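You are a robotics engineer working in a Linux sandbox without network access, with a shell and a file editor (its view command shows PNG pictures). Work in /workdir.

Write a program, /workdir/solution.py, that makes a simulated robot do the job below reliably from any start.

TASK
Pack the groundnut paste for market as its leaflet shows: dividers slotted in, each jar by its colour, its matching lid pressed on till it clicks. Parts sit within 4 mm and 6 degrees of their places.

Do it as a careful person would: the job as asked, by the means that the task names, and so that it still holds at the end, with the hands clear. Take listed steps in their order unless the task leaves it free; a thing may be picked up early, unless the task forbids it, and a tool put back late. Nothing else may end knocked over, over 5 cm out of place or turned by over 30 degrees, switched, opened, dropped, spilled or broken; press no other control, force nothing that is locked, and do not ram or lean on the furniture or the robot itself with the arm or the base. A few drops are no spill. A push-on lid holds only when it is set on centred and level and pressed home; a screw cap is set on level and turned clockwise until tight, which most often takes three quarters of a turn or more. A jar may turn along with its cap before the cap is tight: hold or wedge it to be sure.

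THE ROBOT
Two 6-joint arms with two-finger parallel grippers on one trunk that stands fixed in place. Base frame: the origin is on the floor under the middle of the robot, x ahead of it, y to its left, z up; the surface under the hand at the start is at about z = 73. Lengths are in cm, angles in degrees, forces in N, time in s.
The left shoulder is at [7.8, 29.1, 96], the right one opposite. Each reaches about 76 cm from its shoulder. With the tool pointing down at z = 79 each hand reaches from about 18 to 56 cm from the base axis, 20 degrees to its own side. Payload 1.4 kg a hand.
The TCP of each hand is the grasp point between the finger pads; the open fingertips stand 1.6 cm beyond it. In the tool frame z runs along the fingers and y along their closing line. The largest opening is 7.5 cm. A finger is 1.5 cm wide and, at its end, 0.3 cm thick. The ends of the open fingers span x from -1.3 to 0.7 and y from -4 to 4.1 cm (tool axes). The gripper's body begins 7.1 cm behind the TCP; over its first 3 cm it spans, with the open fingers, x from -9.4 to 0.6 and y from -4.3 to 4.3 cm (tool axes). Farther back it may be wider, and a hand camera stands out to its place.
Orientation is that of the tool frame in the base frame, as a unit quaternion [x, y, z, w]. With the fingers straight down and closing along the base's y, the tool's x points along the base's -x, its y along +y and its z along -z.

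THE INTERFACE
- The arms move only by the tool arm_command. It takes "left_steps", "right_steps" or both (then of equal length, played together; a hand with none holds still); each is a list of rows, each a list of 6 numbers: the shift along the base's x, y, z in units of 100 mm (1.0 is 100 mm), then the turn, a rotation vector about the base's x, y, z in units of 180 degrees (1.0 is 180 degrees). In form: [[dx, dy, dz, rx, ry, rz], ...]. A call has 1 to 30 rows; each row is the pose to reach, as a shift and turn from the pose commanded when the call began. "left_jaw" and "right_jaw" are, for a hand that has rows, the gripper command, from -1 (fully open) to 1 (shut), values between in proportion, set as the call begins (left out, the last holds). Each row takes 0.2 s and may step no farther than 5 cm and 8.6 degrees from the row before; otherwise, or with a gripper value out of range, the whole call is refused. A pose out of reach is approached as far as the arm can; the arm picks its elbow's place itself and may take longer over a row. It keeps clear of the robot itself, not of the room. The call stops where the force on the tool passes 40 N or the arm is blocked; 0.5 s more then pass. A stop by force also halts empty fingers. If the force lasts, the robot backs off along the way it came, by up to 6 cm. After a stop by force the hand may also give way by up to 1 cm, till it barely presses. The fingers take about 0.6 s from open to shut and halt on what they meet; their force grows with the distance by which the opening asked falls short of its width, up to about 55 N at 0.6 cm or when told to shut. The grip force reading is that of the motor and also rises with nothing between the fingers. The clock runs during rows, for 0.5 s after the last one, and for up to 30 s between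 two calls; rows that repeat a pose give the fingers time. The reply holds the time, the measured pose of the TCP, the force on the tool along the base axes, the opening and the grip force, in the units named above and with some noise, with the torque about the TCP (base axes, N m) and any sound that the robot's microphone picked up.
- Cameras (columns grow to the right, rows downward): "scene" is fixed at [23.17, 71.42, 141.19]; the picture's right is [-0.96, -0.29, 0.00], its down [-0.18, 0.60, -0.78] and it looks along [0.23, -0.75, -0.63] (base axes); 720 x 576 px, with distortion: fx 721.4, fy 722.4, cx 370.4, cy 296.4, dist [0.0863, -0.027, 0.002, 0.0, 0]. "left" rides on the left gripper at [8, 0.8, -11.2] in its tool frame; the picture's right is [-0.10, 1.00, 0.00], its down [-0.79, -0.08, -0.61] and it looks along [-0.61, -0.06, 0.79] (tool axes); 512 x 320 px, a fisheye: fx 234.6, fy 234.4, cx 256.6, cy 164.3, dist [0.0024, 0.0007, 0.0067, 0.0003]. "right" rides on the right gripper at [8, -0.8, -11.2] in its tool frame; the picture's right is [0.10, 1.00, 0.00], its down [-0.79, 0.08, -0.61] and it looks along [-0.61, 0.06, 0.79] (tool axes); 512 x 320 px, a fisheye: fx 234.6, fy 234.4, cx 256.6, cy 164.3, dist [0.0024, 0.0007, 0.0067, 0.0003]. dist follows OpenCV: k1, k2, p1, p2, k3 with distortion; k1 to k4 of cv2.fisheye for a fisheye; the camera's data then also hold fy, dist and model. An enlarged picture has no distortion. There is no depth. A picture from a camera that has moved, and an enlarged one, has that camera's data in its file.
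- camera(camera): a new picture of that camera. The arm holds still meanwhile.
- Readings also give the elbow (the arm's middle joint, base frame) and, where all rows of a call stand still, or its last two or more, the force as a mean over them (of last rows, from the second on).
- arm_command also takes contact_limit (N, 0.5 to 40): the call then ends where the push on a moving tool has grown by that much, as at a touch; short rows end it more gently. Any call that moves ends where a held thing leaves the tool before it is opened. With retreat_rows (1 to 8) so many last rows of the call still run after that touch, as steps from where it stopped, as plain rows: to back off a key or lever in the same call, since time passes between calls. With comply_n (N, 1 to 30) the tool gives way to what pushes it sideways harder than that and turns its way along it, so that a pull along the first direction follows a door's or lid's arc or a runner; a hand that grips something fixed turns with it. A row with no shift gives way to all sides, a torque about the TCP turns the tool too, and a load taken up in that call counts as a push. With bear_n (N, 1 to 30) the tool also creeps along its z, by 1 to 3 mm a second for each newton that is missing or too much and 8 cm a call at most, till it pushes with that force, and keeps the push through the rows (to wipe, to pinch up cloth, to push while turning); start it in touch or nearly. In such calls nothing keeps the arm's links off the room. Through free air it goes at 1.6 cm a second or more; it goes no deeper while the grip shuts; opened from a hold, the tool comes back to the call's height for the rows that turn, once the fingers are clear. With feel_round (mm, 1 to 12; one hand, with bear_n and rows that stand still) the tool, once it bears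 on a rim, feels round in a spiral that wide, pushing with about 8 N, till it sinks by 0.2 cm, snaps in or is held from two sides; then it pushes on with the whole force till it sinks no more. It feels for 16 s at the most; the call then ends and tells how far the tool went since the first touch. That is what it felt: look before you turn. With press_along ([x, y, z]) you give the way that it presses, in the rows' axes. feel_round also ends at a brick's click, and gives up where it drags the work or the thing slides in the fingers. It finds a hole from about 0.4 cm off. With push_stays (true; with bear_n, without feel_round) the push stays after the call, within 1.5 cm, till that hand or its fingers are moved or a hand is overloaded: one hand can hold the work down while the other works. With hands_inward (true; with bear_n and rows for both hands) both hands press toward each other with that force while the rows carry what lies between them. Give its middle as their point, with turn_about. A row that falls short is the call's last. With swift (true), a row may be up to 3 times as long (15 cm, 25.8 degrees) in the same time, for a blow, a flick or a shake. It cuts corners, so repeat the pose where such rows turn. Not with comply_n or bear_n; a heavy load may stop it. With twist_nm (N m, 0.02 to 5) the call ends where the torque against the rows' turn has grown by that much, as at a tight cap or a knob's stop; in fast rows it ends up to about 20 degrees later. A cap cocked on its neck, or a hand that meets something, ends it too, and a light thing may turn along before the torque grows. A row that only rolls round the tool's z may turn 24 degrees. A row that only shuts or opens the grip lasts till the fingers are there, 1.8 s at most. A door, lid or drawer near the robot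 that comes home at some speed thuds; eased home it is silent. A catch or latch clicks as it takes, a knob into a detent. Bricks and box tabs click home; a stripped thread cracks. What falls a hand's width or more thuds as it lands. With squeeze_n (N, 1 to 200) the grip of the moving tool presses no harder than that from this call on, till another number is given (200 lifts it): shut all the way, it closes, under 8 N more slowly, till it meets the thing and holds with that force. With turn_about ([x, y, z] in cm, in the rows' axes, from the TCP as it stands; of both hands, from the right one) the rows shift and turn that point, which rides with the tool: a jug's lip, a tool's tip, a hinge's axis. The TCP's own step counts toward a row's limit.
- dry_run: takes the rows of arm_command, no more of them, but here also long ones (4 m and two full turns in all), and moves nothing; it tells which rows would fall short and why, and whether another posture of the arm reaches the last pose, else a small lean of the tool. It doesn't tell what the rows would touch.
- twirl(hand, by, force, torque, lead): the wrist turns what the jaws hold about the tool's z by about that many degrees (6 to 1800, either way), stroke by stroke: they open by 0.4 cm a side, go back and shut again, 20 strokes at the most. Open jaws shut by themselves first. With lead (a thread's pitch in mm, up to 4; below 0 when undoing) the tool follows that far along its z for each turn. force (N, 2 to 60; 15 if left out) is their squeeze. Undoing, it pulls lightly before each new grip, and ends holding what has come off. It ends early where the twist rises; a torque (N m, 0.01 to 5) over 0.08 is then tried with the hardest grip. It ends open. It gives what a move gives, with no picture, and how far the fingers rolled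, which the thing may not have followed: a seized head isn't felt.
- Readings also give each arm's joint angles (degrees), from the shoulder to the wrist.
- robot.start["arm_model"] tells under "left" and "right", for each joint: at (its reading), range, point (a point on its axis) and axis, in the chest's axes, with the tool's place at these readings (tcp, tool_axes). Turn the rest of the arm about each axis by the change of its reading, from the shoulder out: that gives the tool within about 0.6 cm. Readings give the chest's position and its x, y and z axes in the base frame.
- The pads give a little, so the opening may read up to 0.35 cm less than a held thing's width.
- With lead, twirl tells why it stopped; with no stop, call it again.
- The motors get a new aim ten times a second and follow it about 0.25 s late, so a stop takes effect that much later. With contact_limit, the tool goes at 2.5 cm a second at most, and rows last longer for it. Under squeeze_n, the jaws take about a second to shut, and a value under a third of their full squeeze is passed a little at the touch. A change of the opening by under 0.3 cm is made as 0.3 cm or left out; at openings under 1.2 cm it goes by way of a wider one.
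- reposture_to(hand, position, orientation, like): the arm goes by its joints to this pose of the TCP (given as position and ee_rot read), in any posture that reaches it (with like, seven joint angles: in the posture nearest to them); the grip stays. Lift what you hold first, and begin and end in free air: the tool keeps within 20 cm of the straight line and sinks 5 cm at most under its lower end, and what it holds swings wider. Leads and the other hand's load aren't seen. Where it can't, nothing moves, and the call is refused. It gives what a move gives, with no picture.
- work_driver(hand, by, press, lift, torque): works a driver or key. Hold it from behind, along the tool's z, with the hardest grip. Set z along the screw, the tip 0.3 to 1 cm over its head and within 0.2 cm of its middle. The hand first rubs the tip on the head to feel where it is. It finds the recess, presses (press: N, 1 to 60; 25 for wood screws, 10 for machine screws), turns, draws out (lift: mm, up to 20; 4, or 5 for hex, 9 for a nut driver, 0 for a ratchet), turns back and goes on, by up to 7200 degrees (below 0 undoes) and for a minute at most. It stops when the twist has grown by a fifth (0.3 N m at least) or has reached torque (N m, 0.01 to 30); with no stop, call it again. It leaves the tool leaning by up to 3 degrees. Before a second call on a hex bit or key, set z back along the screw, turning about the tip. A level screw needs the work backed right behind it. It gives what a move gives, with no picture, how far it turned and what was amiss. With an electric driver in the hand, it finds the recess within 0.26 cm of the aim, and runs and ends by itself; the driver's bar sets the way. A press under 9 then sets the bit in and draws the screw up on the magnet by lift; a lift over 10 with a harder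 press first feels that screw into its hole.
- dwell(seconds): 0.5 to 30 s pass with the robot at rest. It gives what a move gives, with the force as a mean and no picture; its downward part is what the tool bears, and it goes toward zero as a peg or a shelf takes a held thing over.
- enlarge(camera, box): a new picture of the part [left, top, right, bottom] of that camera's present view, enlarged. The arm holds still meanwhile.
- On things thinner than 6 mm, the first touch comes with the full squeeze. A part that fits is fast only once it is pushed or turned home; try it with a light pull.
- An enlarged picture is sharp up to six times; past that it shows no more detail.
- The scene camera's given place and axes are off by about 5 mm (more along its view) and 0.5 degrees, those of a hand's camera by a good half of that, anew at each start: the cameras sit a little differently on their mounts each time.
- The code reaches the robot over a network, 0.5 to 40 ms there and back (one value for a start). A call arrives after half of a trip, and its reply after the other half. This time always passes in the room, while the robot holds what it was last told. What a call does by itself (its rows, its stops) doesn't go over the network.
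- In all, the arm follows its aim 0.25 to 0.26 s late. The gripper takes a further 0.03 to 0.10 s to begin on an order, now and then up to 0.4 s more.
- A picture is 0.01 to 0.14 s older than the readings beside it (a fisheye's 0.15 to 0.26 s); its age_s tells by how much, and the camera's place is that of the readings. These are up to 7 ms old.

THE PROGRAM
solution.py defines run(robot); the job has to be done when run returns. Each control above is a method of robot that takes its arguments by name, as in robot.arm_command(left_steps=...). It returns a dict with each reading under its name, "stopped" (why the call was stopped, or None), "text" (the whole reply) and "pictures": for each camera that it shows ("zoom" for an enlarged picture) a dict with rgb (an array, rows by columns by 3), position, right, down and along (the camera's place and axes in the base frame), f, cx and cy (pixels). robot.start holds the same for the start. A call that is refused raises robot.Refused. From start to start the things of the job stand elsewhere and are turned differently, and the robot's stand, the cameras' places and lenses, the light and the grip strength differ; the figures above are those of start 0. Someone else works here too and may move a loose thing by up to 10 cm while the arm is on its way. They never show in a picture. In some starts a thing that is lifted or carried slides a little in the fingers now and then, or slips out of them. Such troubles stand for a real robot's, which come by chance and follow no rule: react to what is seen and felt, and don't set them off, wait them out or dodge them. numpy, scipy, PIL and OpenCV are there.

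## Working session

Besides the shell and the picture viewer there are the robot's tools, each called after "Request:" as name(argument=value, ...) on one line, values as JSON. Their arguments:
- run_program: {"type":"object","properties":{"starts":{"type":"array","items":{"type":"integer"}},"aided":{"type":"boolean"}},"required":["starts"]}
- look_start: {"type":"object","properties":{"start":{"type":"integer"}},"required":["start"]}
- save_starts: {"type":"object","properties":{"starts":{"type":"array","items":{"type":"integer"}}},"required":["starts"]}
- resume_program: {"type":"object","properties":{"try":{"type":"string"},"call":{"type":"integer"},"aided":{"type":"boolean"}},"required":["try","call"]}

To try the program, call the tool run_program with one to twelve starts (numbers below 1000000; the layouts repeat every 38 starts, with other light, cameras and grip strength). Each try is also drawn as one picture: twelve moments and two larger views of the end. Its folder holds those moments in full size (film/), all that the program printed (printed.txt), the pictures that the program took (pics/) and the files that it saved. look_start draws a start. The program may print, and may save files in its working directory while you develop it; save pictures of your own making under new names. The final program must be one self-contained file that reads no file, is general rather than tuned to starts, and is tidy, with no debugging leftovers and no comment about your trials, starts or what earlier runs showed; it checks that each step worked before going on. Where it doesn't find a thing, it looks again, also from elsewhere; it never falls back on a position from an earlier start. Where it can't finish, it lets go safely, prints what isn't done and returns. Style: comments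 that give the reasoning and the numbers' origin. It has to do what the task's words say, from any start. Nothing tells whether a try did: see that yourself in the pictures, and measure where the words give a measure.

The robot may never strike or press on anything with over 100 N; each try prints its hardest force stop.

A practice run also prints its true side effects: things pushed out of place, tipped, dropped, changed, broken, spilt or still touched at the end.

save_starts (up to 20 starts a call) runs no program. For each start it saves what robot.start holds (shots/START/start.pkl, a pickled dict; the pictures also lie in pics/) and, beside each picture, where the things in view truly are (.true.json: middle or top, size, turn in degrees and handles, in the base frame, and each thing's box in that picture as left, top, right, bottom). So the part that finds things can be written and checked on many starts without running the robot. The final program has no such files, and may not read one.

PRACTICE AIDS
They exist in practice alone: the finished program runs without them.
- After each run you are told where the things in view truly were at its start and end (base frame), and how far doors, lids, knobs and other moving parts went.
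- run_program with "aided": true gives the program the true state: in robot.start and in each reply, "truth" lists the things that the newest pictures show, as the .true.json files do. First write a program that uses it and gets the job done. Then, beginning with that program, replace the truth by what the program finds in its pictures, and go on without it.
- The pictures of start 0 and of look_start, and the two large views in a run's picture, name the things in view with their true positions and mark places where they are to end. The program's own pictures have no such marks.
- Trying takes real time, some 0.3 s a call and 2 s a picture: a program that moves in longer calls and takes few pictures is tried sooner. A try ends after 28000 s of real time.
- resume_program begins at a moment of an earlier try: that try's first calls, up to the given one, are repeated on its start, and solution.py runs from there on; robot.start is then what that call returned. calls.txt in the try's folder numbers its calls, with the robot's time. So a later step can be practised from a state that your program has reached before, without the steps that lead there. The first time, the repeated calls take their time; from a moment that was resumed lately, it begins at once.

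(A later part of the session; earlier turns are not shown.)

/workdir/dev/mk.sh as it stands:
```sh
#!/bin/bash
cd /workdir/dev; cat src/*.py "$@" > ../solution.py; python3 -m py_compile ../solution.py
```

```bash
cd /workdir/dev; cat src/90_job.py; sed -n '95,142p' /workdir/runs/070_start386/calls.txt | cut -c1-110
```

```text
# ---------------------------------------------------------------------------
# The job
# ---------------------------------------------------------------------------

# The task allows 4 mm, and the views from above are good to 1 mm, at worst to 2 mm.
# A jar that keeps coming to rest off its middle is allowed a little more each time.
WELL_CENTRED, PER_FIX = 0.21, 0.025


def choose(bench, things, seats):
    """Pairs things with seats so that all carries are easy, and gives the one to begin with: (thing, hold, seat)."""
    kind = things[0].kind
    leaves = [best_holds(bench, things[0], bench.crate.T @ seat, LEAVE[kind]) for seat in seats]
    takes = {thing: best_holds(bench, thing, thing.T, opening_for(thing)) for thing in things}
    # The near ones may be what is in the way of the far ones.
    things = [thing for thing in things if takes[thing]]
    if not things:
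        raise Trouble(f"a {next(iter(takes))} is out of reach")
    if not all(leaves):
        raise Trouble(f"the place of a {things[0]} is out of reach")
    costs = np.array([[cheapest(takes[thing], holds)[0] for holds in leaves] for thing in things])
    detours = np.add.outer([easiest(takes[thing]).cost for thing in things], [easiest(holds).cost for holds in leaves])
    detours += RELAY_COST + 0.8 if kind in ROUND else 100
    pairs = zip(*linear_sum_assignment(np.minimum(costs, detours)))
    # The far seats come first, as the hand would otherwise have to reach over full ones.
    i, j = max(pairs, key=lambda pair: (bench.crate.T @ seats[pair[1]])[0, 3] + easiest(leaves[pair[1]]).cost)
    thing = things[i]
    hold = route(bench, thing, takes[thing], leaves[j])[0]
    note("PLAN", thing, thing.T[:2, 3], seats[j][:2, 3], hold.arm.name, hold.tilt, hold.along, round(hold.heading), costs[i, j].round(1))
    return thing, hold, seats[j]


def deliver(bench, arm, seats):
    """Brings the held thing to one of these seats, or to the table if another hold would do much better."""
    thing, key = arm.held, arm.hold.key
    leaves = [best_holds(bench, thing, bench.crate.T @ seat, LEAVE[thing.kind]) for seat in seats]
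    seat, holds = min(zip(seats, leaves), key=lambda pair: pair[1][key].cost if key in pair[1] else np.inf)
    _, hold, spot = route(bench, thing, {key: arm.hold}, holds)
    if spot is not None:
        note("RELAY", spot[:2, 3])
        return set_down(bench, hold, spot)
    if thing.kind == "lid":
        return cap(Setting(bench, hold, seat, min(bench.all("jar"), key=lambda jar: gap(jar.seat, seat)[0])))
    return (stand_in if thing.kind in ROUND else slot_in)(Setting(bench, hold, seat))


def check_dividers(bench, kind):
    """Checks from above that the dividers of this kind are down at both ends."""
    inspect(bench, bench.all(kind))
    for thing in bench.all(kind):
        high = misfit(thing, bench.crate.T @ thing.seat)[:, 2].max()
        note("CHECK", thing, misfit(thing, bench.crate.T @ thing.seat).ravel())
        if high > 0.45:
            thing.seat = None
            raise Trouble(f"the {thing} stands {high:.1f} cm too high")
        thing.T = bench.crate.T @ thing.seat
    return True


def straighten(bench):
    """Checks the jars from above, and sets right those that are amiss. Tells whether all were right."""
    jars, amiss = [thing for thing in bench.packed() if thing.kind in ROUND], []
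    inspect(bench, jars)
    for thing in jars:
        off = misfit(thing, bench.crate.T @ thing.seat)[0]
        if thing.kind == "jar" and (off[2] > 0.5 or norm(off[:2]) > 0.9):
            thing.seat = None
            raise Trouble(f"a {thing} is not down in its cell")
        # Pressing a lid on shakes the other jars about, so they are centred once all have theirs.
        if thing.kind == "capped" and not bench.all("lid") and norm(off[:2]) > WELL_CENTRED + PER_FIX * thing.fixes:
            amiss.append(thing)
    for thing in amiss:
        thing.fixes += 1
        holds = best_holds(bench, thing, thing.T, TAKE[thing.kind])
        if not holds:
            raise Trouble(f"the {thing} is out of reach")
        hold = easiest(holds)
        note("PLAN", "fix", thing.T[:2, 3], thing.seat[:2, 3], hold.arm.name, hold.tilt, hold.along, round(hold.heading), hold.cost)
        grip(bench, thing, hold)
        centre(Setting(bench, hold.arm.hold, thing.seat))
    return not amiss


def advance(bench, kind, colour, seats):
    """Does the next thing that a step needs. Tells whether the step is done and checked."""
    arm, seats = next((arm for arm in bench.arms if arm.held), None), bench.open_seats(kind, seats)
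    upset = [thing for thing in bench.things if thing.kind in UPSET]
    if arm and arm.held.kind == "capped":
        stand_in(Setting(bench, arm.hold, arm.held.seat))
    elif arm and (arm.held.kind, arm.held.colour) == (kind, colour):
        if kind in ROUND or not fetch_far_crate(bench):
            deliver(bench, arm, seats)
    elif arm:
        (turn_over if arm.held.kind in UPSET else put_aside)(bench, arm)
    elif any(set_right(bench, jar) for jar in upset) or push_back(bench):
        pass
    elif not seats and kind in LENGTH:
        return check_dividers(bench, kind)
    elif not seats:
        return straighten(bench)
    elif upset and not bench.loose(kind, colour):
        raise Lost(upset[0], f"the {upset[0]} can't be stood up where it lies")
    elif not (fetch_far_thing(bench) if kind in ROUND else shift_rack(bench) or fetch_far_crate(bench)):
        thing, hold, seat = choose(bench, bench.loose(kind, colour), seats)
        take(bench, thing, hold)
        deliver(bench, hold.arm, [seat])
    return False


def recover(bench, trouble):
    """Gets the hands clear again, and brings the map up to date."""
    if isinstance(trouble, Lost):
        trouble.thing.missing = True
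        bench.blanks.append(trouble.thing.T)
    for arm in bench.arms:
        if arm.held and not holds(arm, arm.held.kind):
            arm.held.T, arm.held.missing, arm.held = arm.tool @ arm.grip, True, None
        if arm.held and isinstance(trouble, Jammed):
            arm.held.carrier = bench.crate
            let_go(arm, LEAVE[arm.held.kind])
        if lowest(arm, arm.tool) < CRUISE:
            if not arm.held:
                arm.jaws(min(FULL_OPENING, arm.opening + 1.2))
            points, radii = hand_points(arm.opening)
            outward = np.clip(2 - berth(apply(arm.tool, points), radii), 0, 2)
            arm.ease(shifted(arm.tool, (outward, 0, CRUISE - lowest(arm, arm.tool))), pace=0.6, fade=4, free=False)
        if not arm.held:
            arm.jaws(FULL_OPENING)
        elif arm.held.kind in LOOSE:
            bench.sight_held(arm.look(), arm)
            if isinstance(trouble, Awkward):
                put_aside(bench, arm)
    bench.loosen_crate(0.5, 2.0)
    for thing in bench.things:
        if thing.missing:
            find_again(bench, thing)
            thing.missing = False


def pack(bench, kind, colour, seats):
    """One step of the leaflet. Each trouble is reported, and the step goes on from what is then seen."""
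    trouble = None
    for _ in range(12):
        try:
            if trouble:
                recover(bench, trouble)
            if any(advance(bench, kind, colour, seats) for _ in range(16)):
                return
            break
        except Trouble as new:
            print(f"Trouble: {new}.")
            note("trouble", new)
            trouble = new
    raise Trouble(f"the step of the {Thing(kind, None, colour)}s does not succeed")


def free_hand(bench, arm):
    """What a hand still holds is stood on a free spot, or else on what lies right under it."""
    with contextlib.suppress(Trouble):
        if arm.held.kind in LOOSE:
            put_aside(bench, arm)
        else:
            arm.glide([raised(arm.tool, TABLE - lowest(arm, arm.tool))], pace=0.4, contact_limit=8)
    if arm.held:
        let_go(arm, LEAVE[arm.held.kind])


def run(robot):
    bench, left = Bench(robot), list(STEPS)
    try:
        survey(bench)
        while left:
            pack(bench, *left[0])
            del left[0]
        print("The crate is packed.")
    except (Trouble, ValueError) as trouble:
        # A ValueError is a fit or a plan without a solution; the hands must still let go safely.
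        print(f"Gave up: {trouble}. Not done:", ", ".join(f"{Thing(kind, None, colour)}s" for kind, colour, _ in left))
    for arm in sorted(bench.arms, key=lambda arm: not arm.held):
        with contextlib.suppress(Trouble):
            if arm.held:
                free_hand(bench, arm)
            park(arm)
95 191.3 s arm_command
96 191.3 s enlarge
97 193.0 s arm_command
98 195.7 s arm_command
99 196.4 s arm_command
100 196.4 s enlarge
101 198.8 s arm_command
102 201.7 s arm_command
103 202.4 s arm_command
104 202.4 s enlarge
105 205.3 s arm_command
106 208.3 s arm_command
107 209.0 s arm_command
108 209.0 s enlarge
109 211.8 s arm_command
110 214.7 s arm_command
111 215.4 s arm_command
112 215.4 s enlarge
113 220.4 s arm_command
114 225.6 s arm_command
115 226.3 s arm_command
116 227.0 s arm_command
117 227.0 s enlarge
118 228.8 s arm_command
119 230.5 s arm_command
120 232.7 s arm_command
121 234.0 s arm_command
122 236.2 s arm_command
123 237.3 s arm_command
124 239.7 s arm_command
125 240.8 s arm_command
126 242.9 s arm_command
127 244.0 s arm_command
128 246.4 s arm_command
129 247.5 s arm_command
130 249.7 s arm_command
131 250.8 s arm_command
132 252.9 s arm_command
133 254.0 s arm_command
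134 256.1 s arm_command
135 257.2 s arm_command
136 259.4 s arm_command
137 260.5 s arm_command
138 262.9 s arm_command
139 264.0 s arm_command
140 266.3 s arm_command
141 267.4 s arm_command
142 273.3 s arm_command
```

```bash
cd /workdir/dev; cp ../solution.py final_069.py; ./mk.sh dbg.py; cat dbg.py; cat src/85_fetch.py
```

```text
# ---- development only
np.set_printoptions(precision=2,suppress=True,linewidth=200)
import pickle,sys,time,traceback,re
_N=[0];_LOG=[];_B=[];_OUT=open('log.txt','w');_T0=time.time()
def _overlay(view,bodies,others):
    im=np.clip(view.rgb[:,:,::-1],0,255).astype('uint8').copy()
    o=Outline(view,bodies,others)
    if len(o.points):
        px,n,l,_=o.linearise(np.eye(4),np.zeros(3))
        for p,nn,ll,c in zip(px,n,l,o.coloured):
            t=np.array([-nn[1],nn[0]])*min(ll*.15,2)
            cv2.line(im,tuple(((p-t)*16).astype(int)),tuple(((p+t)*16).astype(int)),(0,255,0) if c else (255,255,0),1,16,4)
    return im
def log(*a): print(*a,file=_OUT,flush=True)
_print=print
def print(*a,**k):
    _print(*a,**k)
    if 'file' not in k: _print('PRINT',*a,file=_OUT,flush=True)
def note(*a):
    if len(a)>1 and isinstance(a[1],Fit):
        f=a[1]
        if a[0].startswith('find'): return
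        _N[0]+=1
        log(f'    [{_N[0]}] {a[0]} score {f.score:.2f} n {f.count} z {norm(f.z):.1f}',f.spread@f.z)
        im=_overlay(f.views[-1],[(f.motion@T,s) for T,s in f.bodies],f.others)
        cv2.putText(im,f'{_N[0]} {a[0]} {f.score:.2f}',(3,14),0,.5,(0,255,0),1)
        cv2.imwrite(f'f{_N[0]:04d}.jpg',im,[1,80])
    elif a[0]=='calibrated': log('calibrated',a[1].name,a[1].offsets,a[2].state[12:],'mount',(inv(a[1].given_mount)@a[1].mount)[:3,3])
    elif a[0]=='map':
        log('map',' '.join(f'{t}({t.T[0,3]:.0f},{t.T[1,3]:.0f})' for t in a[1].things));snap(a[1])
    elif a[0]=='inspect':
        b=a[1];L=_truth();C=[flat(*t['centre'][:2],t['foot_top_z'][0],t['yaw']) for t in L if 'crate' in t['name']];o=''
        for t in b.packed():
            if t.kind in ROUND:
                o+=f" {t.kind[0]}{(misfit(t,b.crate.T@t.seat)[0]*10).round().astype(int)}"
                if C: o+=str(min((apply(inv(C[0]@t.seat),q['centre'])[:2]*10 for q in L if 'paste jar' in q['name']),key=norm).round().astype(int))
        log('INSPECT',re.sub(r'\[ ','[',re.sub(' +',' ',o)))
    elif a[0]=='places': _B[1:]=[a]
    elif a[0]=='trouble':
        tb=traceback.extract_tb(a[1].__traceback__);log('TROUBLE',a[1],[(x.name,x.lineno) for x in tb][-4:],'call',_B[0].robot.n)
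    elif a[0]=='   misfit': log(' ',*a,_true_misfit(sys._getframe(1).f_locals['self']),_B[0].robot.n)
    elif a[0]=='PLAN': log(*a,'call',_B[0].robot.n);snap(_B[0])
    else: log(' ',*a)
_locate=locate
def locate(*a):
    try: return _locate(*a)
    finally: log('  places',_B[-1][1],' '.join(f'{w:.1f}{n}({p[0]:.0f},{p[1]:.0f})' for w,n,p in _B[-1][2][:5]))
_play=Arm.play
def _p(self,path,opening=None,**o):
    try:_play(self,path,opening,**o)
    finally:
        r=self.reply;t=r['text']
        _LOG.append((self.side,self.rest.copy(),self.joints.copy(),r[self.name+'_wrist_force'],r[self.name+'_ft_torque'],r['clock'],len(path),bool(self.held)))
        snd=[l for l in t.split('\n') if 'heard' in l.lower()]
        if snd or r['stopped']: log('  SOUND/STOP',snd,r['stopped'],r['clock'],'call',self.robot.n)
Arm.play=_p
class Proxy:
    def __init__(s,r): s.r=r;s.n=0;s.start=r.start;s.Refused=r.Refused;s.truth=None
    def __getattr__(s,k):
        f=getattr(s.r,k)
        def g(**a):
            s.n+=1;r=f(**a);s.truth=r.get('truth') or s.truth;return r
        return g
_init=Bench.__init__
def _i(self,robot): _init(self,robot);_B[:1]=[self]
Bench.__init__=_i
def snap(b,prefix='s',**extra):
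    T=b.things;ix=lambda t:None if t is None else T.index(t)
    seats=[s for st in STEPS for s in st[2]]
    d=dict(n=b.robot.n,state=b.state,cov=b.cov,zone=b.zone,home=b.home,fixes=[t.fixes for t in T],things=[(t.kind,t.T,t.colour,ix(t.carrier),next((i for i,s in enumerate(seats) if s is t.seat),None)) for t in T],
      arms=[(a.rest,a.unsure,a.mount,a.given_mount,ix(a.held),a.grip,a.hold and (a.hold.kind,a.hold.tilt,a.hold.along,a.hold.heading)) for a in b.arms])
    pickle.dump(dict(d,**extra),open(f'{prefix}{b.robot.n}.pkl','wb'))
def unsnap(robot,path):
    d=pickle.load(open(path,'rb'));st=robot.start;seats=[s for x in STEPS for s in x[2]]
    pic=dict(position=(0,0,0),right=(1,0,0),down=(0,1,0),along=(0,0,1),f=1,cx=0,cy=0,rgb=np.zeros((4,4,3)))
    robot.start=dict(st,pictures=dict(left=pic,right=pic));b=Bench(robot);b.state[:]=d['state'];b.cov=d['cov'];b.zone=d['zone'];robot.n=d["n"]
    b.things=[Thing(k,T,c) for k,T,c,_,_ in d['things']];b.crate=b.all('crate')[0]
    b.home=d['home'][0] if isinstance(d['home'],list) else d['home']
    for t,n in zip(b.things,d.get('fixes',[])): t.fixes=n
    for t,(_,_,_,c,s) in zip(b.things,d['things']): t.carrier=None if c is None else b.things[c];t.seat=None if s is None else seats[s]
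    for a,(a.rest,a.unsure,a.mount,a.given_mount,h,a.grip,ho) in zip(b.arms,d['arms']):
        a.held=None if h is None else b.things[h];a.hold=ho and Hold(ho[0],(a,ho[1],ho[2]),ho[3])
    return b
def _truth():
    L=_B[0].robot.truth
    return (L['things'] if isinstance(L,dict) else L) or []
_look=Arm.look
def _l(self,wide=False):
    v=_look(self,wide);b=_B[0]
    if len(b.things)>10 and not wide:
        f=sys._getframe(1);snap(b,'L',arm=self.name,joints=v.joints,opening=self.opening,truth=_truth(),who=(f.f_code.co_name,f.f_back.f_code.co_name,f.f_back.f_back.f_code.co_name),pushed=f.f_locals.get('pushed'),N=_N[0])
    return v
Arm.look=_l
def _true_misfit(s):
    L=_truth();k=s.thing.kind
    C=[flat(*t['centre'][:2],t['foot_top_z'][0],t['yaw']) for t in L if 'crate' in t['name']]
    def near(kind,p): return min((t for t in L if kind in t['name'] and 'rack' not in t['name']),key=lambda t:norm(t['centre']-p),default=None)
    h=(3.1 if k=='capped' else s.thing.height/2);t=near('jar' if k=='capped' else k,apply(s.thing.T,h*UP))
    if not C or not t: return ''
    P=C[0]@s.seat
    if s.jar: P[:3,3]=near('jar',apply(s.jar.T,3.1*UP))['centre']+UP*(LID_SEAT-3.1)
    return f"TRUE {apply(inv(P),t['centre'])-h*UP} tilt {t['tilt']} dz {np.diff(t['foot_top_z'])[0]-2*h:.1f} EST {apply(inv(s.place)@s.thing.T,h*UP)-h*UP}"
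def judge(robot):
    if not robot.truth: return
    b=_B[0];a=b.arms[1]
    try: list(lookouts(b,[a],[(10,0,0)]))
    except Exception as e: log('judge',e)
    L=robot.truth;L=L['things'] if isinstance(L,dict) else L
    C=[flat(*t['centre'][:2],TABLE,t['yaw']) for t in L if 'crate' in t['name']]
    if not C: return log('JUDGE no crate')
    o='';n=0
    for t in L:
        k=[k for k in('long','short','lid','jar') if k in t['name']]
        if not k or 'rack' in t['name']: continue
        k=k[0];p=apply(inv(C[0]),t['centre'])-UP*{'jar':JAR_H,'lid':LID_H}.get(k,BOARD_H)/2
        e=min((p-s[:3,3] for st in STEPS if st[0]==k for s in st[2]),key=norm,default=np.ones(3)*9)
        if norm(e)<3: n+=1;o+=f' {k[0]}{norm(e[:2])*10:.0f}/{e[2]*10:.0f}'+('!' if norm(e)>.37 else '')
    log("JUDGE",n,o);park(a)
def guarded(f):
    def run(robot):
        robot=Proxy(robot)
        try: f(robot)
        except Exception as e:
            tb=traceback.extract_tb(e.__traceback__);print('FAILED',repr(e),[(x.name,x.lineno) for x in tb][-5:])
        judge(robot)
        pickle.dump(_LOG,open('log.pkl','wb'));log('END calls',robot.n,'clock',_LOG[-1][5] if _LOG else 0,'real',round(time.time()-_T0),'cpu',round(time.process_time()))
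    return run
run=guarded(run)


# ---------------------------------------------------------------------------
# Bringing near what stands too far
# ---------------------------------------------------------------------------

# The costs of holds that lean by about 37, 48 and 53 degrees. Beyond the first, the camera looks too flat
# to find a slot; beyond the second, to judge a grasp well; at the third it all but touches the table.
HARD_SLOT, HARD_TAKE, FLAT_TAKE = 2.2, 6.0, 8.0
NO_HOLD = 20.0
# Nothing may end over 5 cm from where it stood.
MOST_SHIFT = 4.2
# Where the crate's walls are whole, between the slots.
WALLS = ([flat(x, s * (CRATE_Y - WIDTH["wall"] / 2), 0) for x in (-CELL_X, 0, CELL_X) for s in (-1, 1)]
         + [flat(s * (CRATE_X - WIDTH["wall"] / 2), y, 0, 90) for y in (-CELL_Y, CELL_Y) for s in (-1, 1)])


def effort(bench, thing, T, opening, keys=None):
    return min((hold.cost for hold in best_holds(bench, thing, T, opening, keys).values()), default=NO_HOLD)


def slot_effort(bench, T):
    """The cost of the hardest divider still to go in, were the crate at T."""
    costs, held = [], {arm.held: arm.hold for arm in bench.arms}
    for kind, _, seats in STEPS[:2]:
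        for divider, seat in zip(bench.loose(kind), bench.open_seats(kind, seats)):
            # The crate must not bar the way to the rack either, even if the map is 1 cm off.
            with bench.imagine(bench.crate, shifted(T, unit((divider.T - T)[:3, 3]))):
                keys = best_holds(bench, divider, divider.T, TAKE[kind])
            with bench.imagine(bench.crate, T):
                keys = [held[divider].key] if divider in held else best_holds(bench, divider, divider.T, TAKE[kind], keys)
                costs.append(effort(bench, divider, T @ seat, LEAVE[kind], keys))
    return max(costs)


def later_effort(bench, thing, T):
    """The cost of taking a jar or lid at T once the other jars are all in the crate."""
    with bench.only([other for other in bench.things if other.kind != "jar"] + [Thing("load", bench.crate.T)]):
        return effort(bench, thing, T, FULL_OPENING)


def footprint(thing):
    """Points that cover a thing's foot, 1 cm up."""
    x, y, _ = np.max([solid.corners for solid in thing.hull], axis=(0, 1))
    return apply(thing.T, [JAR_R * toward(a) + UP for a in range(0, 360, 30)] if thing.kind in ROUND
                 else list(itertools.product(np.linspace(-x, x, 15), np.linspace(-y, y, 11), [1])))


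def way_is_free(bench, thing, goal):
    """Whether a thing can slide there with all that stands in it. Jars and lids need 1 cm to spare, for the fingers."""
    family = bench.family(thing)
    foot = apply(inv(thing.T), np.vstack([footprint(member) for member in family]))
    swept = np.vstack([apply(between(thing.T, goal, t), foot) for t in np.linspace(0.3, 1, 8)])
    return all(distance(swept, [other]).min() > (1 if other.kind in ROUND else 0.3)
               for other in bench.things if other not in family)


def wall_hold(bench, goal):
    """The best hold of one of the crate's walls that also works at the goal: (wall, hold)."""
    ways, keys = [(np.inf, None, None)], [(arm, tilt, 0.0) for arm in bench.arms if not arm.held for tilt in TILTS]
    for place in WALLS:
        wall = Thing("wall", bench.crate.T @ place, carrier=bench.crate)
        takes = best_holds(bench, wall, wall.T, TAKE["wall"], keys)
        with bench.imagine(bench.crate, goal):
            leaves = best_holds(bench, wall, goal @ place, LEAVE["wall"], list(takes))
        cost, first, second = cheapest(takes, leaves)
        if first and abs(wrap(first.heading - second.heading)) < 45:
            ways.append((cost, wall, first))
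    return min(ways, key=lambda way: way[0])[1:]


def crate_goals(bench):
    """Where the crate can slide to, turned by up to 24 degrees from how it stood at first: (cost, goal)."""
    for length, angle, yaw in itertools.product((1.5, 3, MOST_SHIFT), range(90, 271, 20), range(-24, 25, 8)):
        goal = shifted(bench.home, length * toward(angle)) @ flat(0, 0, 0, yaw)
        shift, turning = gap(bench.crate.T, goal)
        if (shift > 1 or turning > 4) and way_is_free(bench, bench.crate, goal):
            yield length / 20 + abs(yaw) / 60, goal


def slide(bench, handle, hold, goal):
    """Slides the crate by a wall, or the rack by a divider."""
    arm, carrier = hold.arm, handle.carrier
    note("PLAN", "shift " + carrier.kind, (goal - carrier.T)[:2, 3], np.array([wrap(yaw_of(goal) - yaw_of(carrier.T))]), hold.arm.name, hold.tilt)
    motion = goal @ inv(upright(carrier.T))
    grip(bench, handle, hold)
    try:
        handle.carrier = carrier
        carrier.fixes += 1
        arm.ease(motion @ arm.aim, pace=0.3, fade=8, free=False)
    finally:
        bench.move(carrier, motion @ carrier.T)
        let_go(arm, LEAVE[handle.kind])


def shift_crate(bench, goals):
    """Slides the crate to the first of these goals that a hand can bring it to. Tells whether there was one."""
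    for goal in goals:
        wall, hold = wall_hold(bench, goal)
        if hold:
            with bench.only(bench.things + [wall]):
                slide(bench, wall, hold, goal)
            bench.put_crate(goal)
            bench.loosen_crate(1.0, 4.0)
            bench.sight_crate(overhead(bench, hold.arm, bench.crate), hold.arm)
            note("DONE", gap(upright(bench.crate.T), goal))
            return True
    return False


def shift_rack(bench):
    """Slides the rack once, if it stands too close to the robot, or to a crate that has to come nearer.

    Tells whether it did.
    """
    rack, = bench.all("rack")
    dividers = bench.family(rack)[1:]
    if rack.fixes or not dividers:
        return False
    if rack.T[0, 3] < SLAB_X + 15:
        # The map may be 1.5 cm off.
        with bench.imagine(rack, shifted(rack.T, -1.5 * toward(0))):
            needed = any(effort(bench, divider, divider.T, TAKE[divider.kind]) == NO_HOLD for divider in dividers)
        angles = 0, 20, -20
    else:
        # An open hand needs 4 cm beside a divider.
        needed = (distance(footprint(bench.crate), dividers).min() < MOST_SHIFT + 4
                  and slot_effort(bench, upright(bench.crate.T)) > HARD_SLOT)
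        angles = 180, 160, 200, 140, 220
    if not needed:
        return False
    goals = [shifted(upright(rack.T), MOST_SHIFT * toward(angle)) for angle in angles]
    ways = [(divider, hold) for divider in dividers
            for hold in best_holds(bench, divider, divider.T, TAKE[divider.kind]).values()]
    if not ways:
        return False
    divider, hold = min(ways, key=lambda way: way[1].cost)
    slide(bench, divider, hold, next((goal for goal in goals if way_is_free(bench, rack, goal)), goals[0]))
    bench.sight([hold.arm.look()], rack, 0.6)
    note("DONE", rack.T[:2, 3])
    return True


def fetch_far_crate(bench):
    """A hand can lean along a divider only, which adds little reach across it. Tells whether the crate was moved."""
    now = slot_effort(bench, upright(bench.crate.T))
    if now < HARD_SLOT:
        return False
    ranked = sorted(((cost + slot_effort(bench, goal), goal) for cost, goal in crate_goals(bench)), key=lambda entry: entry[0])
    note("hardest", now, [round(cost, 1) for cost, _ in ranked[:3]])
    return shift_crate(bench, [goal for cost, goal in ranked if cost < now - 0.5])


def shove(arm, tool, tip, way, length):
    """Pushes with the fingertips from this pose on, and tells how far they got.

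    The full crate slides at about 5 N, and each newton too much sends the soft arm
    half a centimetre too far. So the force is raised only while the fingers lag.
    """
    gone, aim, force = 0, 0, 2
    while gone < length - 0.3 and force < 16 and aim < length + 1:
        step, more = (min(1, length - gone), 0) if gone > aim - 0.5 else (0, 1)
        steps = [(shifted(tool, (aim + t * step) * way), force + t * more) for t in np.linspace(0.1, 1, 12)]
        arm.bear(steps, tip, swing=0.6, way=way)
        gone, aim, force = (apply(arm.tool, tip) - apply(tool, tip)) @ way, aim + step, force + more
        note("push", round(aim, 2), force, (apply(arm.tool, tip) - apply(tool, tip)), round(gone, 2))
    return max(0, gone)


def push_back(bench):
    """Setting things in walks the crate toward the robot; once full it may have to be pushed back. Tells whether it was.

    Shut fingers push on the middle of a wall; at a lean of 43 degrees their backs lie flat against it.
    """
    crate, now, tip = bench.crate, upright(bench.crate.T), (-0.4, 0, 1.55)
    away = (bench.home - now)[:3, 3]
    if bench.all("lid") or norm(away) < MOST_SHIFT + 0.2 or crate.fixes > 6:
        return False
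    way, half = max(((s * now[:3, i], half) for i, half in enumerate((CRATE_X, CRATE_Y)) for s in (-1, 1)),
                    key=lambda wall: wall[0] @ away)
    # It is left 3.5 cm short of where it stood, so that the far jars stay in reach for their last check.
    length, ways = way @ away - np.sqrt(max(0, 3.5 ** 2 - norm(np.cross(way, away)) ** 2)), []
    for arm, tilt, swing in itertools.product(bench.arms, (43, 47), range(-30, 31, 10)):
        R = attitude(bearing(way) + swing, tilt)
        tool = pose(now[:3, 3] + (RIM - 1.2) * UP - half * way - R @ tip, R)
        slack = min(arm.slack(shifted(tool, shift)) for shift in (-2 * way, 7 * UP, length * way))
        if slack > 0:
            ways.append((abs(swing) / 30 + max(0, 15 - slack) / 6 + crowding(bench, crate, shifted(tool, -2 * way)), arm, tool))
    cost, arm, tool = min(ways, key=lambda entry: entry[0], default=(np.inf, None, None))
    if cost == np.inf:
        return False
    note("PLAN", "push back", away[:2], np.r_[bearing(way), length, cost], arm.name, 43)
    crate.fixes += 1
    call_up(bench, arm)
    travel(arm, shifted(tool, 4 * UP - 2 * way), opening=0, squeeze_n=20)
    arm.ease(shifted(tool, -1.5 * way), fade=12)
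    arm.ease(shifted(tool, -0.3 * way), pace=0.2, fade=4, free=False)
    gone = shove(arm, tool, tip, way, length)
    bench.put_crate(shifted(now, gone * way))
    bench.loosen_crate(1.0, 4.0)
    arm.ease(shifted(tool, (gone - 2) * way + UP), fade=4, free=False)
    arm.ease(shifted(tool, (gone - 2) * way + 7 * UP), pace=0.8, fade=4, free=False)
    arm.jaws(FULL_OPENING)
    bench.sight_crate(overhead(bench, arm, crate), arm)
    note("DONE", (bench.home - upright(crate.T))[:2, 3], wrap(yaw_of(crate.T) - yaw_of(now)))
    return True


def crowding(bench, thing, tool):
    """The cost of how little room a shut hand has that presses on a thing."""
    points, radii = hand_points(0)
    placed = apply(tool, points)
    free = room(placed, radii, [other for other in bench.things if other is not thing])
    if free < 0.4:
        return np.inf
    # Lying so flat, the hand is lower than most of the neighbours' things.
    return 2 * max(0, 1.2 - free) + 3 * trespass(bench, placed, radii + 1, tool[1, 3]) + 1.5 * bench.failed(tool, points)


def touches(bench, thing, spot):
    """The ways to lay shut fingertips on this spot: (cost, arm and roll, tool pose).

    Rolled on its side the hand can lie much flatter, as its camera is then clear
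    of the table; and a finger's flat end draws a thing along, where its corner slips.
    """
    ways = []
    for arm, roll, tilt, swing in itertools.product(bench.arms, (-87, 87), range(36, 73, 4), range(-48, 49, 8)):
        R = attitude(bearing(spot - shoulder(arm.side)) + swing, tilt) @ turn(2, roll)
        tool = pose(spot - R @ fingertip(R), R)
        slack = arm.slack(tool)
        if slack > 0:
            ways.append((abs(tilt - 58) / 12 + abs(swing) / 60 + max(0, 10 - slack) / 6, (arm, roll), tool))
    ways = [(strain + crowding(bench, thing, tool), key, tool) for strain, key, tool in ways]
    return [way for way in ways if way[0] < np.inf]


def stroke(bench, thing, shift):
    """The best way to press on a jar or lid all along a shift: (cost, arm, first tool pose, last tool pose)."""
    top, best = upright(thing.T)[:3, 3] + thing.height * UP, (np.inf, None, None, None)
    # A jar is pressed on the side that trails, which keeps it from toppling. A lid is
    # low enough to be pressed short of its middle, but from 1 cm on it would tip.
    outward = unit((top - shoulder(nearest_arm(bench, thing).side)) * [1, 1, 0])
    for short, way in [(1.5, unit(shift))] if thing.kind == "jar" else [(short, outward) for short in (0, 0.5, 1.0)]:
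        starts = touches(bench, thing, top - short * way)
        ends = touches(bench, thing, top - short * way + shift) if starts else []
        pairs = [(short + (cost + other_cost) / 2 + gap(first, last)[1] / 30, key[0], first, last)
                 for cost, key, first in starts for other_cost, other_key, last in ends if key == other_key]
        for cost, arm, first, last in sorted(pairs, key=lambda pair: pair[0])[:20]:
            if cost < best[0]:
                cost += max(crowding(bench, thing, between(first, last, t)) for t in (0.2, 0.4, 0.6, 0.8))
                best = min(best, (cost, arm, first, last), key=lambda entry: entry[0])
        if best[0] < short + 2:
            break
    return best


def plan_drag(bench, thing):
    """How to drag a jar or lid to where it can be taken: (arm, first tool pose, last tool pose), or None."""
    ranked, best = [], (np.inf, None)
    for length, angle in itertools.product((4, 7, 10, 13), range(80, 281, 20)):
        goal = shifted(thing.T, length * toward(angle))
        if way_is_free(bench, thing, goal):
            cost = min(later_effort(bench, thing, goal), effort(bench, thing, goal, FULL_OPENING) + RELAY_COST)
            ranked.append((cost + length / 10, length * toward(angle)))
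    for cost, shift in sorted(ranked, key=lambda entry: entry[0]):
        if cost > min(FLAT_TAKE + RELAY_COST, best[0] - 1):
            break
        strain, *way = stroke(bench, thing, shift)
        best = min(best, (cost + strain, way), key=lambda entry: entry[0])
    return best[1]


def draw_along(bench, thing, arm, first, last):
    """Presses with 5 N and looks after each centimetre, as fingers that slid to a lid's edge would flip it."""
    tip = fingertip(first[:3, :3])
    # Without dither, which would let the fingers walk over it.
    arm.bear([(first, force) for force in np.linspace(0, 5, 6)], tip, swing=0)
    bench.sight([arm.look()], thing, 0.4, lean=2, lift=0.4)
    lead = thing.T[:3, 3] - apply(arm.tool, tip)
    for part in np.linspace(0, 1, 3 * round(gap(first, last)[0]) + 1)[1:].reshape(-1, 3):
        before = apply(arm.tool, tip)
        arm.bear([(between(first, last, t), 5) for t in part], tip, swing=0)
        thing.T = shifted(thing.T, apply(arm.tool, tip) - before)
        bench.sight([arm.look()], thing, 0.4, lean=3, lift=0.2)
        slip = norm((thing.T[:3, 3] - apply(arm.tool, tip) - lead)[:2])
        note("slip", round(slip, 2), round(tilt_of(thing.T), 1), apply(arm.tool, tip))
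        if slip > 0.7 or tilt_of(thing.T) > 9:
            raise Trouble(f"the {thing} does not follow the fingers")


def drag(bench, thing, arm, first, last):
    """Shut fingertips reach 5 cm farther than a grasp, and draw along what they press on."""
    note("PLAN", "drag", thing.T[:2, 3], (last - first)[:2, 3], arm.name, round(180 - tilt_of(first)), round(180 - tilt_of(last)))
    call_up(bench, arm)
    travel(arm, raised(first, 7), opening=FULL_OPENING)
    mapped = thing.T
    bench.sight([arm.look()], thing, 1.0)
    first, last = (shifted(tool, (thing.T - mapped)[:3, 3] * [1, 1, 0] - 0.3 * UP) for tool in (first, last))
    bench.failures.append(first)
    arm.jaws(0, rows=7, squeeze_n=20)
    arm.ease(raised(first, 1.5), fade=12)
    arm.ease(first, pace=0.15, fade=4, free=False)
    try:
        draw_along(bench, thing, arm, first, last)
        bench.failures.pop()
    finally:
        thing.T = upright(thing.T)
        arm.ease(raised(arm.tool, 7), fade=4, free=False)
        arm.jaws(FULL_OPENING)
    bench.sight([arm.look()], thing, 1.0)
    note("DONE", thing.T[:2, 3])


def carry_aside(bench, thing, hold):
    note("PLAN", "fetch", thing.T[:2, 3], np.r_[hold.cost], hold.arm.name, hold.tilt)
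    take(bench, thing, hold)
    put_aside(bench, hold.arm)


def way_to_fetch(bench, thing, later):
    """A move that makes a thing easier to take than the cost `later`, as a function and its arguments; or None."""
    takes = best_holds(bench, thing, thing.T, FULL_OPENING)
    now = easiest(takes).cost if takes else NO_HOLD
    # A dragged jar may topple, so any hold at all is better for it.
    plan = (now > FLAT_TAKE if thing.kind == "lid" else not takes) and plan_drag(bench, thing)
    if plan:
        return drag, plan
    hold = now < later - 1 and relay(bench, thing, takes)[1]
    return (carry_aside, (hold,)) if hold else None


def ways_made(bench, thing):
    """Places for the crate that would let a hand by to a thing behind it, the farthest from that thing first."""
    def space(goal):
        return distance(thing.T[None, :3, 3] - 4 * toward(0) + UP, [Thing("crate", goal)])[0]

    for _, goal in sorted(crate_goals(bench), key=lambda entry: entry[0] - space(entry[1]))[:12]:
        with bench.imagine(bench.crate, goal):
            works = way_to_fetch(bench, thing, NO_HOLD) or later_effort(bench, thing, thing.T) < NO_HOLD
        if works:
            yield goal


def fetch_far_thing(bench):
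    """Brings near a jar or lid that is too far, or that the full crate would bar. Tells whether it moved anything."""
    barred = []
    for thing in [thing for thing in bench.things if thing.kind in ROUND and not thing.carrier]:
        later = later_effort(bench, thing, thing.T)
        way = later > HARD_TAKE and way_to_fetch(bench, thing, later)
        if way:
            way[0](bench, thing, *way[1])
            return True
        if later == NO_HOLD and distance(thing.T[None, :3, 3] + UP, [bench.crate])[0] < 14:
            barred.append(thing)
    return any(shift_crate(bench, ways_made(bench, thing)) for thing in barred)
```

Request:
run_program(starts=[386])

```text
start 386: the program ran to its end; ended at 343 s after 177 calls; force stops 0; side effects: none; picture: runs/071_start386/film.png
truly, at the start (base frame, cm): market crate middle [39.7, 12.0, 75.3], turned -87.0 degrees; long divider middle [26.0, 10.4, 75.6], turned -80.0 degrees; short divider middle [17.7, 9.0, 75.6], turned -80.0 degrees; short divider middle [21.8, 9.7, 75.6], turned -80.0 degrees; smooth paste jar middle [55.0, 14.1, 76.1], turned 172.0 degrees; smooth paste jar middle [40.6, 35.7, 76.1], turned -85.0 degrees; smooth paste jar middle [26.2, 25.5, 76.1], turned -31.0 degrees; crunchy paste jar middle [54.4, 24.5, 76.1], turned 58.0 degrees; crunchy paste jar middle [40.6, 27.8, 76.1], turned -83.0 degrees; crunchy paste jar middle [26.7, 34.5, 76.1], turned -77.0 degrees; jar lid middle [52.2, -14.8, 73.8], turned -61.0 degrees; jar lid middle [36.3, -3.9, 73.8], turned -91.0 degrees; jar lid middle [32.0, -14.1, 73.8], turned 92.0 degrees; jar lid middle [55.5, -4.7, 73.8], turned -154.0 degrees; jar lid middle [40.1, -11.4, 73.8], turned -6.0 degrees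; jar lid middle [26.1, -5.9, 73.8], turned -85.0 degrees
truly, at the end (base frame, cm): market crate middle [39.2, 10.6, 75.3], turned -87.0 degrees; long divider middle [39.2, 10.7, 75.6], turned -87.0 degrees; short divider middle [21.4, 7.6, 75.6], turned -81.0 degrees; short divider middle [25.5, 8.3, 75.6], turned -81.0 degrees; smooth paste jar middle [55.0, 14.1, 76.1], turned 172.0 degrees; smooth paste jar middle [40.6, 35.7, 76.1], turned -85.0 degrees; smooth paste jar middle [26.2, 25.5, 76.1], turned -31.0 degrees; crunchy paste jar middle [54.4, 24.5, 76.1], turned 58.0 degrees; crunchy paste jar middle [40.6, 27.8, 76.1], turned -83.0 degrees; crunchy paste jar middle [26.7, 34.5, 76.1], turned -77.0 degrees; jar lid middle [52.2, -14.8, 73.8], turned -61.0 degrees; jar lid middle [36.3, -3.9, 73.8], turned -91.0 degrees; jar lid middle [32.0, -14.1, 73.8], turned 92.0 degrees; jar lid middle [55.5, -4.7, 73.8], turned -154.0 degrees; jar lid middle [40.1, -11.4, 73.8], turned -6.0 degrees; jar lid middle [26.1, -5.9, 73.8], turned -85.0 degrees
Trouble: the short divider needs another hold.
Trouble: no hold of the short divider reaches its place.
Trouble: no hold of the short divider reaches its place.
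Trouble: no hold of the short divider reaches its place.
Trouble: no hold of the short divider reaches its place.
Trouble: no hold of the short divider reaches its place.
Trouble: no hold of the short divider reaches its place.
Trouble: no hold of the short divider reaches its place.
Trouble: no hold of the short divider reaches its place.
Trouble: no hold of the short divider reaches its place.
Trouble: no hold of the short divider reaches its place.
Trouble: no hold of the short divider reaches its place.
Gave up: the step of the short dividers does not succeed. Not done: short dividers, red jars, yellow jars, red lids, yellow lids
```

```bash
cd /workdir/dev; grep -v "^    \[" /workdir/runs/071_start386/log.txt | cut -c1-200 | head -70; ls /workdir/runs/071_start386/*.pkl | xargs -n1 basename | tr '\n' ' '; ls *.py | tr '\n' ' '; grep -n "SLAB_X\|SHOULDER_R" src/*.py | cut -c1-170
```

```text
calibrated right [-0.06  0.02  0.57  2.88 -2.71 -2.23] [ 38.75  11.65 -86.6 ] mount [-0.09  0.08  0.12]
calibrated left [-0.02  0.01 -0.04  1.77 -0.95 -0.01] [ 38.95  11.54 -87.26] mount [-0.19  0.23 -0.04]
  places leaflet 1.0l1(61,19)
  places rack 2.8r4(21,9)
  places red jar 5.2j6(40,27) 4.3j5(26,34) 1.1j4(53,24)
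  places yellow jar 4.1j5(25,25) 3.8j4(40,35) 1.5j6(54,14)
  places red lid 5.0l5(26,-6) 4.0l4(55,-5) 3.9l4(39,-12)
  places yellow lid 6.0l6(31,-14) 6.0l6(35,-4) 3.8l4(51,-15)
map crate(39,12) leaflet(61,19) rack(21,9) long divider(25,10) short divider(21,9) short divider(17,8) red jar(40,27) red jar(26,34) red jar(53,24) yellow jar(25,25) yellow jar(40,35) yellow jar(54,14
PLAN shift rack [3.95 1.44] [0.] left 12 call 44
  take miss [0.09 0.14 0.05]
  grip 0.51
  DONE [24.53 10.08]
  hardest 3.8702317706416585 [20.2]
PLAN long divider [28.66 10.91] [0. 0.] right 19 0.0 100 1.0 call 60
  take miss [ 0.06 -0.12 -0.3 ]
  grip 0.51
     misfit [-0.11 -0.22  9.53 -0.11 -0.28  9.32] 0.9  78
     misfit [ 0.49  0.04  6.89  0.48 -0.22  7.53] 2.4  87
     misfit [ 0.25 -0.05  6.12  0.25 -0.1   6.23] 0.5  90
     misfit [-0.06 -0.13  4.68 -0.06 -0.06  4.71] 0.1  93
     misfit [ 0.06  0.03  3.5   0.06 -0.07  3.37] 0.5  96
     misfit [ 0.03 -0.24  4.63  0.03 -0.2   4.63] 0.1  100
     misfit [-0.51  0.43  3.83 -0.51  0.41  3.43] 1.4  103
     misfit [ 0.17 -0.28  7.08  0.16 -0.25  7.47] 1.2  108
     misfit [ 0.1  -0.24  7.28  0.1  -0.21  7.58] 0.9  115
     misfit [-0.04 -0.15  6.25 -0.04 -0.07  6.28] 0.1  118
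     misfit [ 0.15 -0.04  5.09  0.15 -0.05  5.05] 0.4  121
     misfit [ 0.08 -0.07  2.6   0.08 -0.07  2.68] 0.3  124
     misfit [ 0.03  0.02  0.95  0.03 -0.04  1.07] 0.4  127
     misfit [-0.1   0.06  0.19 -0.1   0.03  0.18] 0.1  130
  DONE long divider [ 0. -0. -0.  0.  0. -0.] 259.5
INSPECT 
  CHECK long divider [-0.08  0.04  0.04 -0.08  0.04  0.06]
PLAN short divider [20.73  7.53] [3.3 0. ] right 32 -2.6 100 6.5 call 147
PRINT Trouble: the short divider needs another hold.
TROUBLE the short divider needs another hold [('<genexpr>', 2841), ('advance', 2799), ('take', 1833), ('grip', 1795)] call 152
  hardest 5.359197592391434 [np.float64(5.5), np.float64(5.5), np.float64(5.5)]
PRINT Trouble: no hold of the short divider reaches its place.
TROUBLE no hold of the short divider reaches its place [('<genexpr>', 2841), ('advance', 2798), ('choose', 2722), ('route', 1427)] call 156
  hardest 5.359197592391434 [np.float64(5.5), np.float64(5.5), np.float64(5.5)]
PRINT Trouble: no hold of the short divider reaches its place.
TROUBLE no hold of the short divider reaches its place [('<genexpr>', 2841), ('advance', 2798), ('choose', 2722), ('route', 1427)] call 158
  hardest 5.359197592391434 [np.float64(5.5), np.float64(5.5), np.float64(5.5)]
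PRINT Trouble: no hold of the short divider reaches its place.
TROUBLE no hold of the short divider reaches its place [('<genexpr>', 2841), ('advance', 2798), ('choose', 2722), ('route', 1427)] call 160
  hardest 5.359197592391434 [np.float64(5.5), np.float64(5.5), np.float64(5.5)]
PRINT Trouble: no hold of the short divider reaches its place.
TROUBLE no hold of the short divider reaches its place [('<genexpr>', 2841), ('advance', 2798), ('choose', 2722), ('route', 1427)] call 162
  hardest 5.359197592391433 [np.float64(5.5), np.float64(5.5), np.float64(5.5)]
PRINT Trouble: no hold of the short divider reaches its place.
TROUBLE no hold of the short divider reaches its place [('<genexpr>', 2841), ('advance', 2798), ('choose', 2722), ('route', 1427)] call 164
  hardest 5.359197592391433 [np.float64(5.5), np.float64(5.5), np.float64(5.5)]
PRINT Trouble: no hold of the short divider reaches its place.
TROUBLE no hold of the short divider reaches its place [('<genexpr>', 2841), ('advance', 2798), ('choose', 2722), ('route', 1427)] call 166
  hardest 5.359197592391433 [np.float64(5.5), np.float64(5.5), np.float64(5.5)]
PRINT Trouble: no hold of the short divider reaches its place.
TROUBLE no hold of the short divider reaches its place [('<genexpr>', 2841), ('advance', 2798), ('choose', 2722), ('route', 1427)] call 168
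  hardest 5.359197592391433 [np.float64(5.5), np.float64(5.5), np.float64(5.5)]
PRINT Trouble: no hold of the short divider reaches its place.
TROUBLE no hold of the short divider reaches its place [('<genexpr>', 2841), ('advance', 2798), ('choose', 2722), ('route', 1427)] call 170
  hardest 5.359197592391434 [np.float64(5.5), np.float64(5.5), np.float64(5.5)]
PRINT Trouble: no hold of the short divider reaches its place.
TROUBLE no hold of the short divider reaches its place [('<genexpr>', 2841), ('advance', 2798), ('choose', 2722), ('route', 1427)] call 172
  hardest 5.359197592391435 [np.float64(5.5), np.float64(5.5), np.float64(5.5)]
PRINT Trouble: no hold of the short divider reaches its place.
TROUBLE no hold of the short divider reaches its place [('<genexpr>', 2841), ('advance', 2798), ('choose', 2722), ('route', 1427)] call 174
  hardest 5.359197592391435 [np.float64(5.5), np.float64(5.5), np.float64(5.5)]
PRINT Trouble: no hold of the short divider reaches its place.
TROUBLE no hold of the short divider reaches its place [('<genexpr>', 2841), ('advance', 2798), ('choose', 2722), ('route', 1427)] call 176
L100.pkl L103.pkl L108.pkl L115.pkl L118.pkl L121.pkl L124.pkl L127.pkl L130.pkl L134.pkl L139.pkl L143.pkl L147.pkl L152.pkl L48.pkl L51.pkl L54.pkl L60.pkl L64.pkl L67.pkl L70.pkl L74.pkl L78.pkl L87.pkl L90.pkl L93.pkl L96.pkl log.pkl s147.pkl s44.pkl s60.pkl ab.py c1.py c2.py c3.py cal1.py cal2.py cal3.py cam0.py ck.py d1.py dbg.py dbg_old.py drift.py drop2.py dry.py e0.py e1.py e10.py e11.py e12.py e13.py e2.py e20.py e21.py e22.py e23.py e24.py e25.py e3.py e4.py e5.py e6.py e7.py e8.py e9.py ed.py ex_base.py ex_kin.py fg1.py fin.py final_069.py fs.py geo1.py geo2.py ins.py jl.py jumps.py k1.py kin0.py kin1.py lg.py lib.py mos.py off.py old_skills.py ov.py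 p.py p1.py r2.py r3.py r4.py r5.py r6.py r7.py r8.py reach.py reach2.py rk.py sc.py sh.py sm.py sv0.py sv1.py sv2.py sv3.py sv3b.py sv4.py sv5.py t1.py t2.py t3.py t4.py t5.py t6.py t7.py t8.py t_22.py t_37.py t_al.py t_cp.py t_cp2.py t_cp3.py t_cr.py t_dr.py t_ed.py t_edge.py t_f.py t_g.py t_g2.py t_g3.py t_gl.py t_hd.py t_hv.py t_in.py t_lf.py t_lid.py t_ov.py t_pb.py t_q.py t_rp.py t_sc.py t_sk.py t_sl.py t_st.py t_su.py top.py top2.py util.py x_ab.py x_e.py x_e2.py x_f.py x_force.py x_res.py src/20_shapes.py:25:SLAB_X, SLAB_Z, SHOULDER_R = 16.7, 84.7, 7.0
src/20_shapes.py:84:SLAB_MASK = box((0, SLAB_X + 0.6), (-60, 60), (TABLE, SLAB_Z), "hidden")
src/60_plan.py:62:    slab = (points[:, ::2] - (SLAB_X, SLAB_Z)).max(1)
src/60_plan.py:63:    shoulders = norm(abs(points[:, :2]) - shoulder(1)[:2], axis=1) - SHOULDER_R
src/70_survey.py:24:    low = (z - (x < SLAB_X + 1) * (SLAB_Z + 1 - CRUISE)).min()
src/80_skills.py:49:        above = shifted(above, (max(0, SLAB_X + 2 - (above @ arm.mount)[0, 3]), 0, max(0, CRUISE - lowest(arm, above))))
src/85_fetch.py:120:    if rack.T[0, 3] < SLAB_X + 15:
```

```bash
cd /workdir/dev; grep -n "def slack" -B3 -A32 src/40_arm.py; grep -n "def shortfall" -A12 src/40_arm.py
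```

```text
113-        """The joint readings that come nearest to a pose."""
114-        return np.clip(inverse(self.side, T, LOWEST[2] + self.offsets[2]) - self.offsets, LOWEST, HIGHEST)
115-
116:    def slack(self, T):
117-        """Degrees left to the nearest joint limit; below zero out of reach."""
118-        q = inverse(self.side, T) - self.offsets
119-        return min((q - LOWEST).min(), (HIGHEST - q).min())
120-
121-    def shortfall(self, T):
122-        """By how far the tool would miss a pose."""
123-        return gap(forward(self.side, self.solve(T) + self.offsets), T)[0]
124-
125-    def look(self, wide=False):
126-        """A picture of the hand's camera, whole or enlarged, with the best known pose of that camera."""
127-        # The picture is older than its readings, so the elbow must have stopped ringing.
128-        for _ in range(4):
129-            before = self.tool
130-            self.play([self.rest])
131-            if gap(before, self.tool)[0] < 0.05:
132-                break
133-        if wide:
134-            view = View(self.robot.camera(camera=self.name)["pictures"][self.name])
135-        else:
136-            view = View(self.robot.enlarge(camera=self.name, box=AT_THE_FINGERS)["pictures"]["zoom"])
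137-        self.joints = view.joints = inverse(self.side, view.T @ inv(self.given_mount))
138-        self.place(view)
139-        return view
140-
141-    def place(self, view):
142-        """Brings a view and the held thing in line with what is now known of the arm's errors."""
143-        tool = forward(self.side, view.joints + self.offsets)
144-        view.T, view.hand = tool @ self.mount, hand_mask(tool, self.opening)
145-        if self.held:
146-            self.held.T = self.tool @ self.grip
147-
148-    def find_mount(self, views):
121:    def shortfall(self, T):
122-        """By how far the tool would miss a pose."""
123-        return gap(forward(self.side, self.solve(T) + self.offsets), T)[0]
124-
125-    def look(self, wide=False):
126-        """A picture of the hand's camera, whole or enlarged, with the best known pose of that camera."""
127-        # The picture is older than its readings, so the elbow must have stopped ringing.
128-        for _ in range(4):
129-            before = self.tool
130-            self.play([self.rest])
131-            if gap(before, self.tool)[0] < 0.05:
132-                break
133-        if wide:
```

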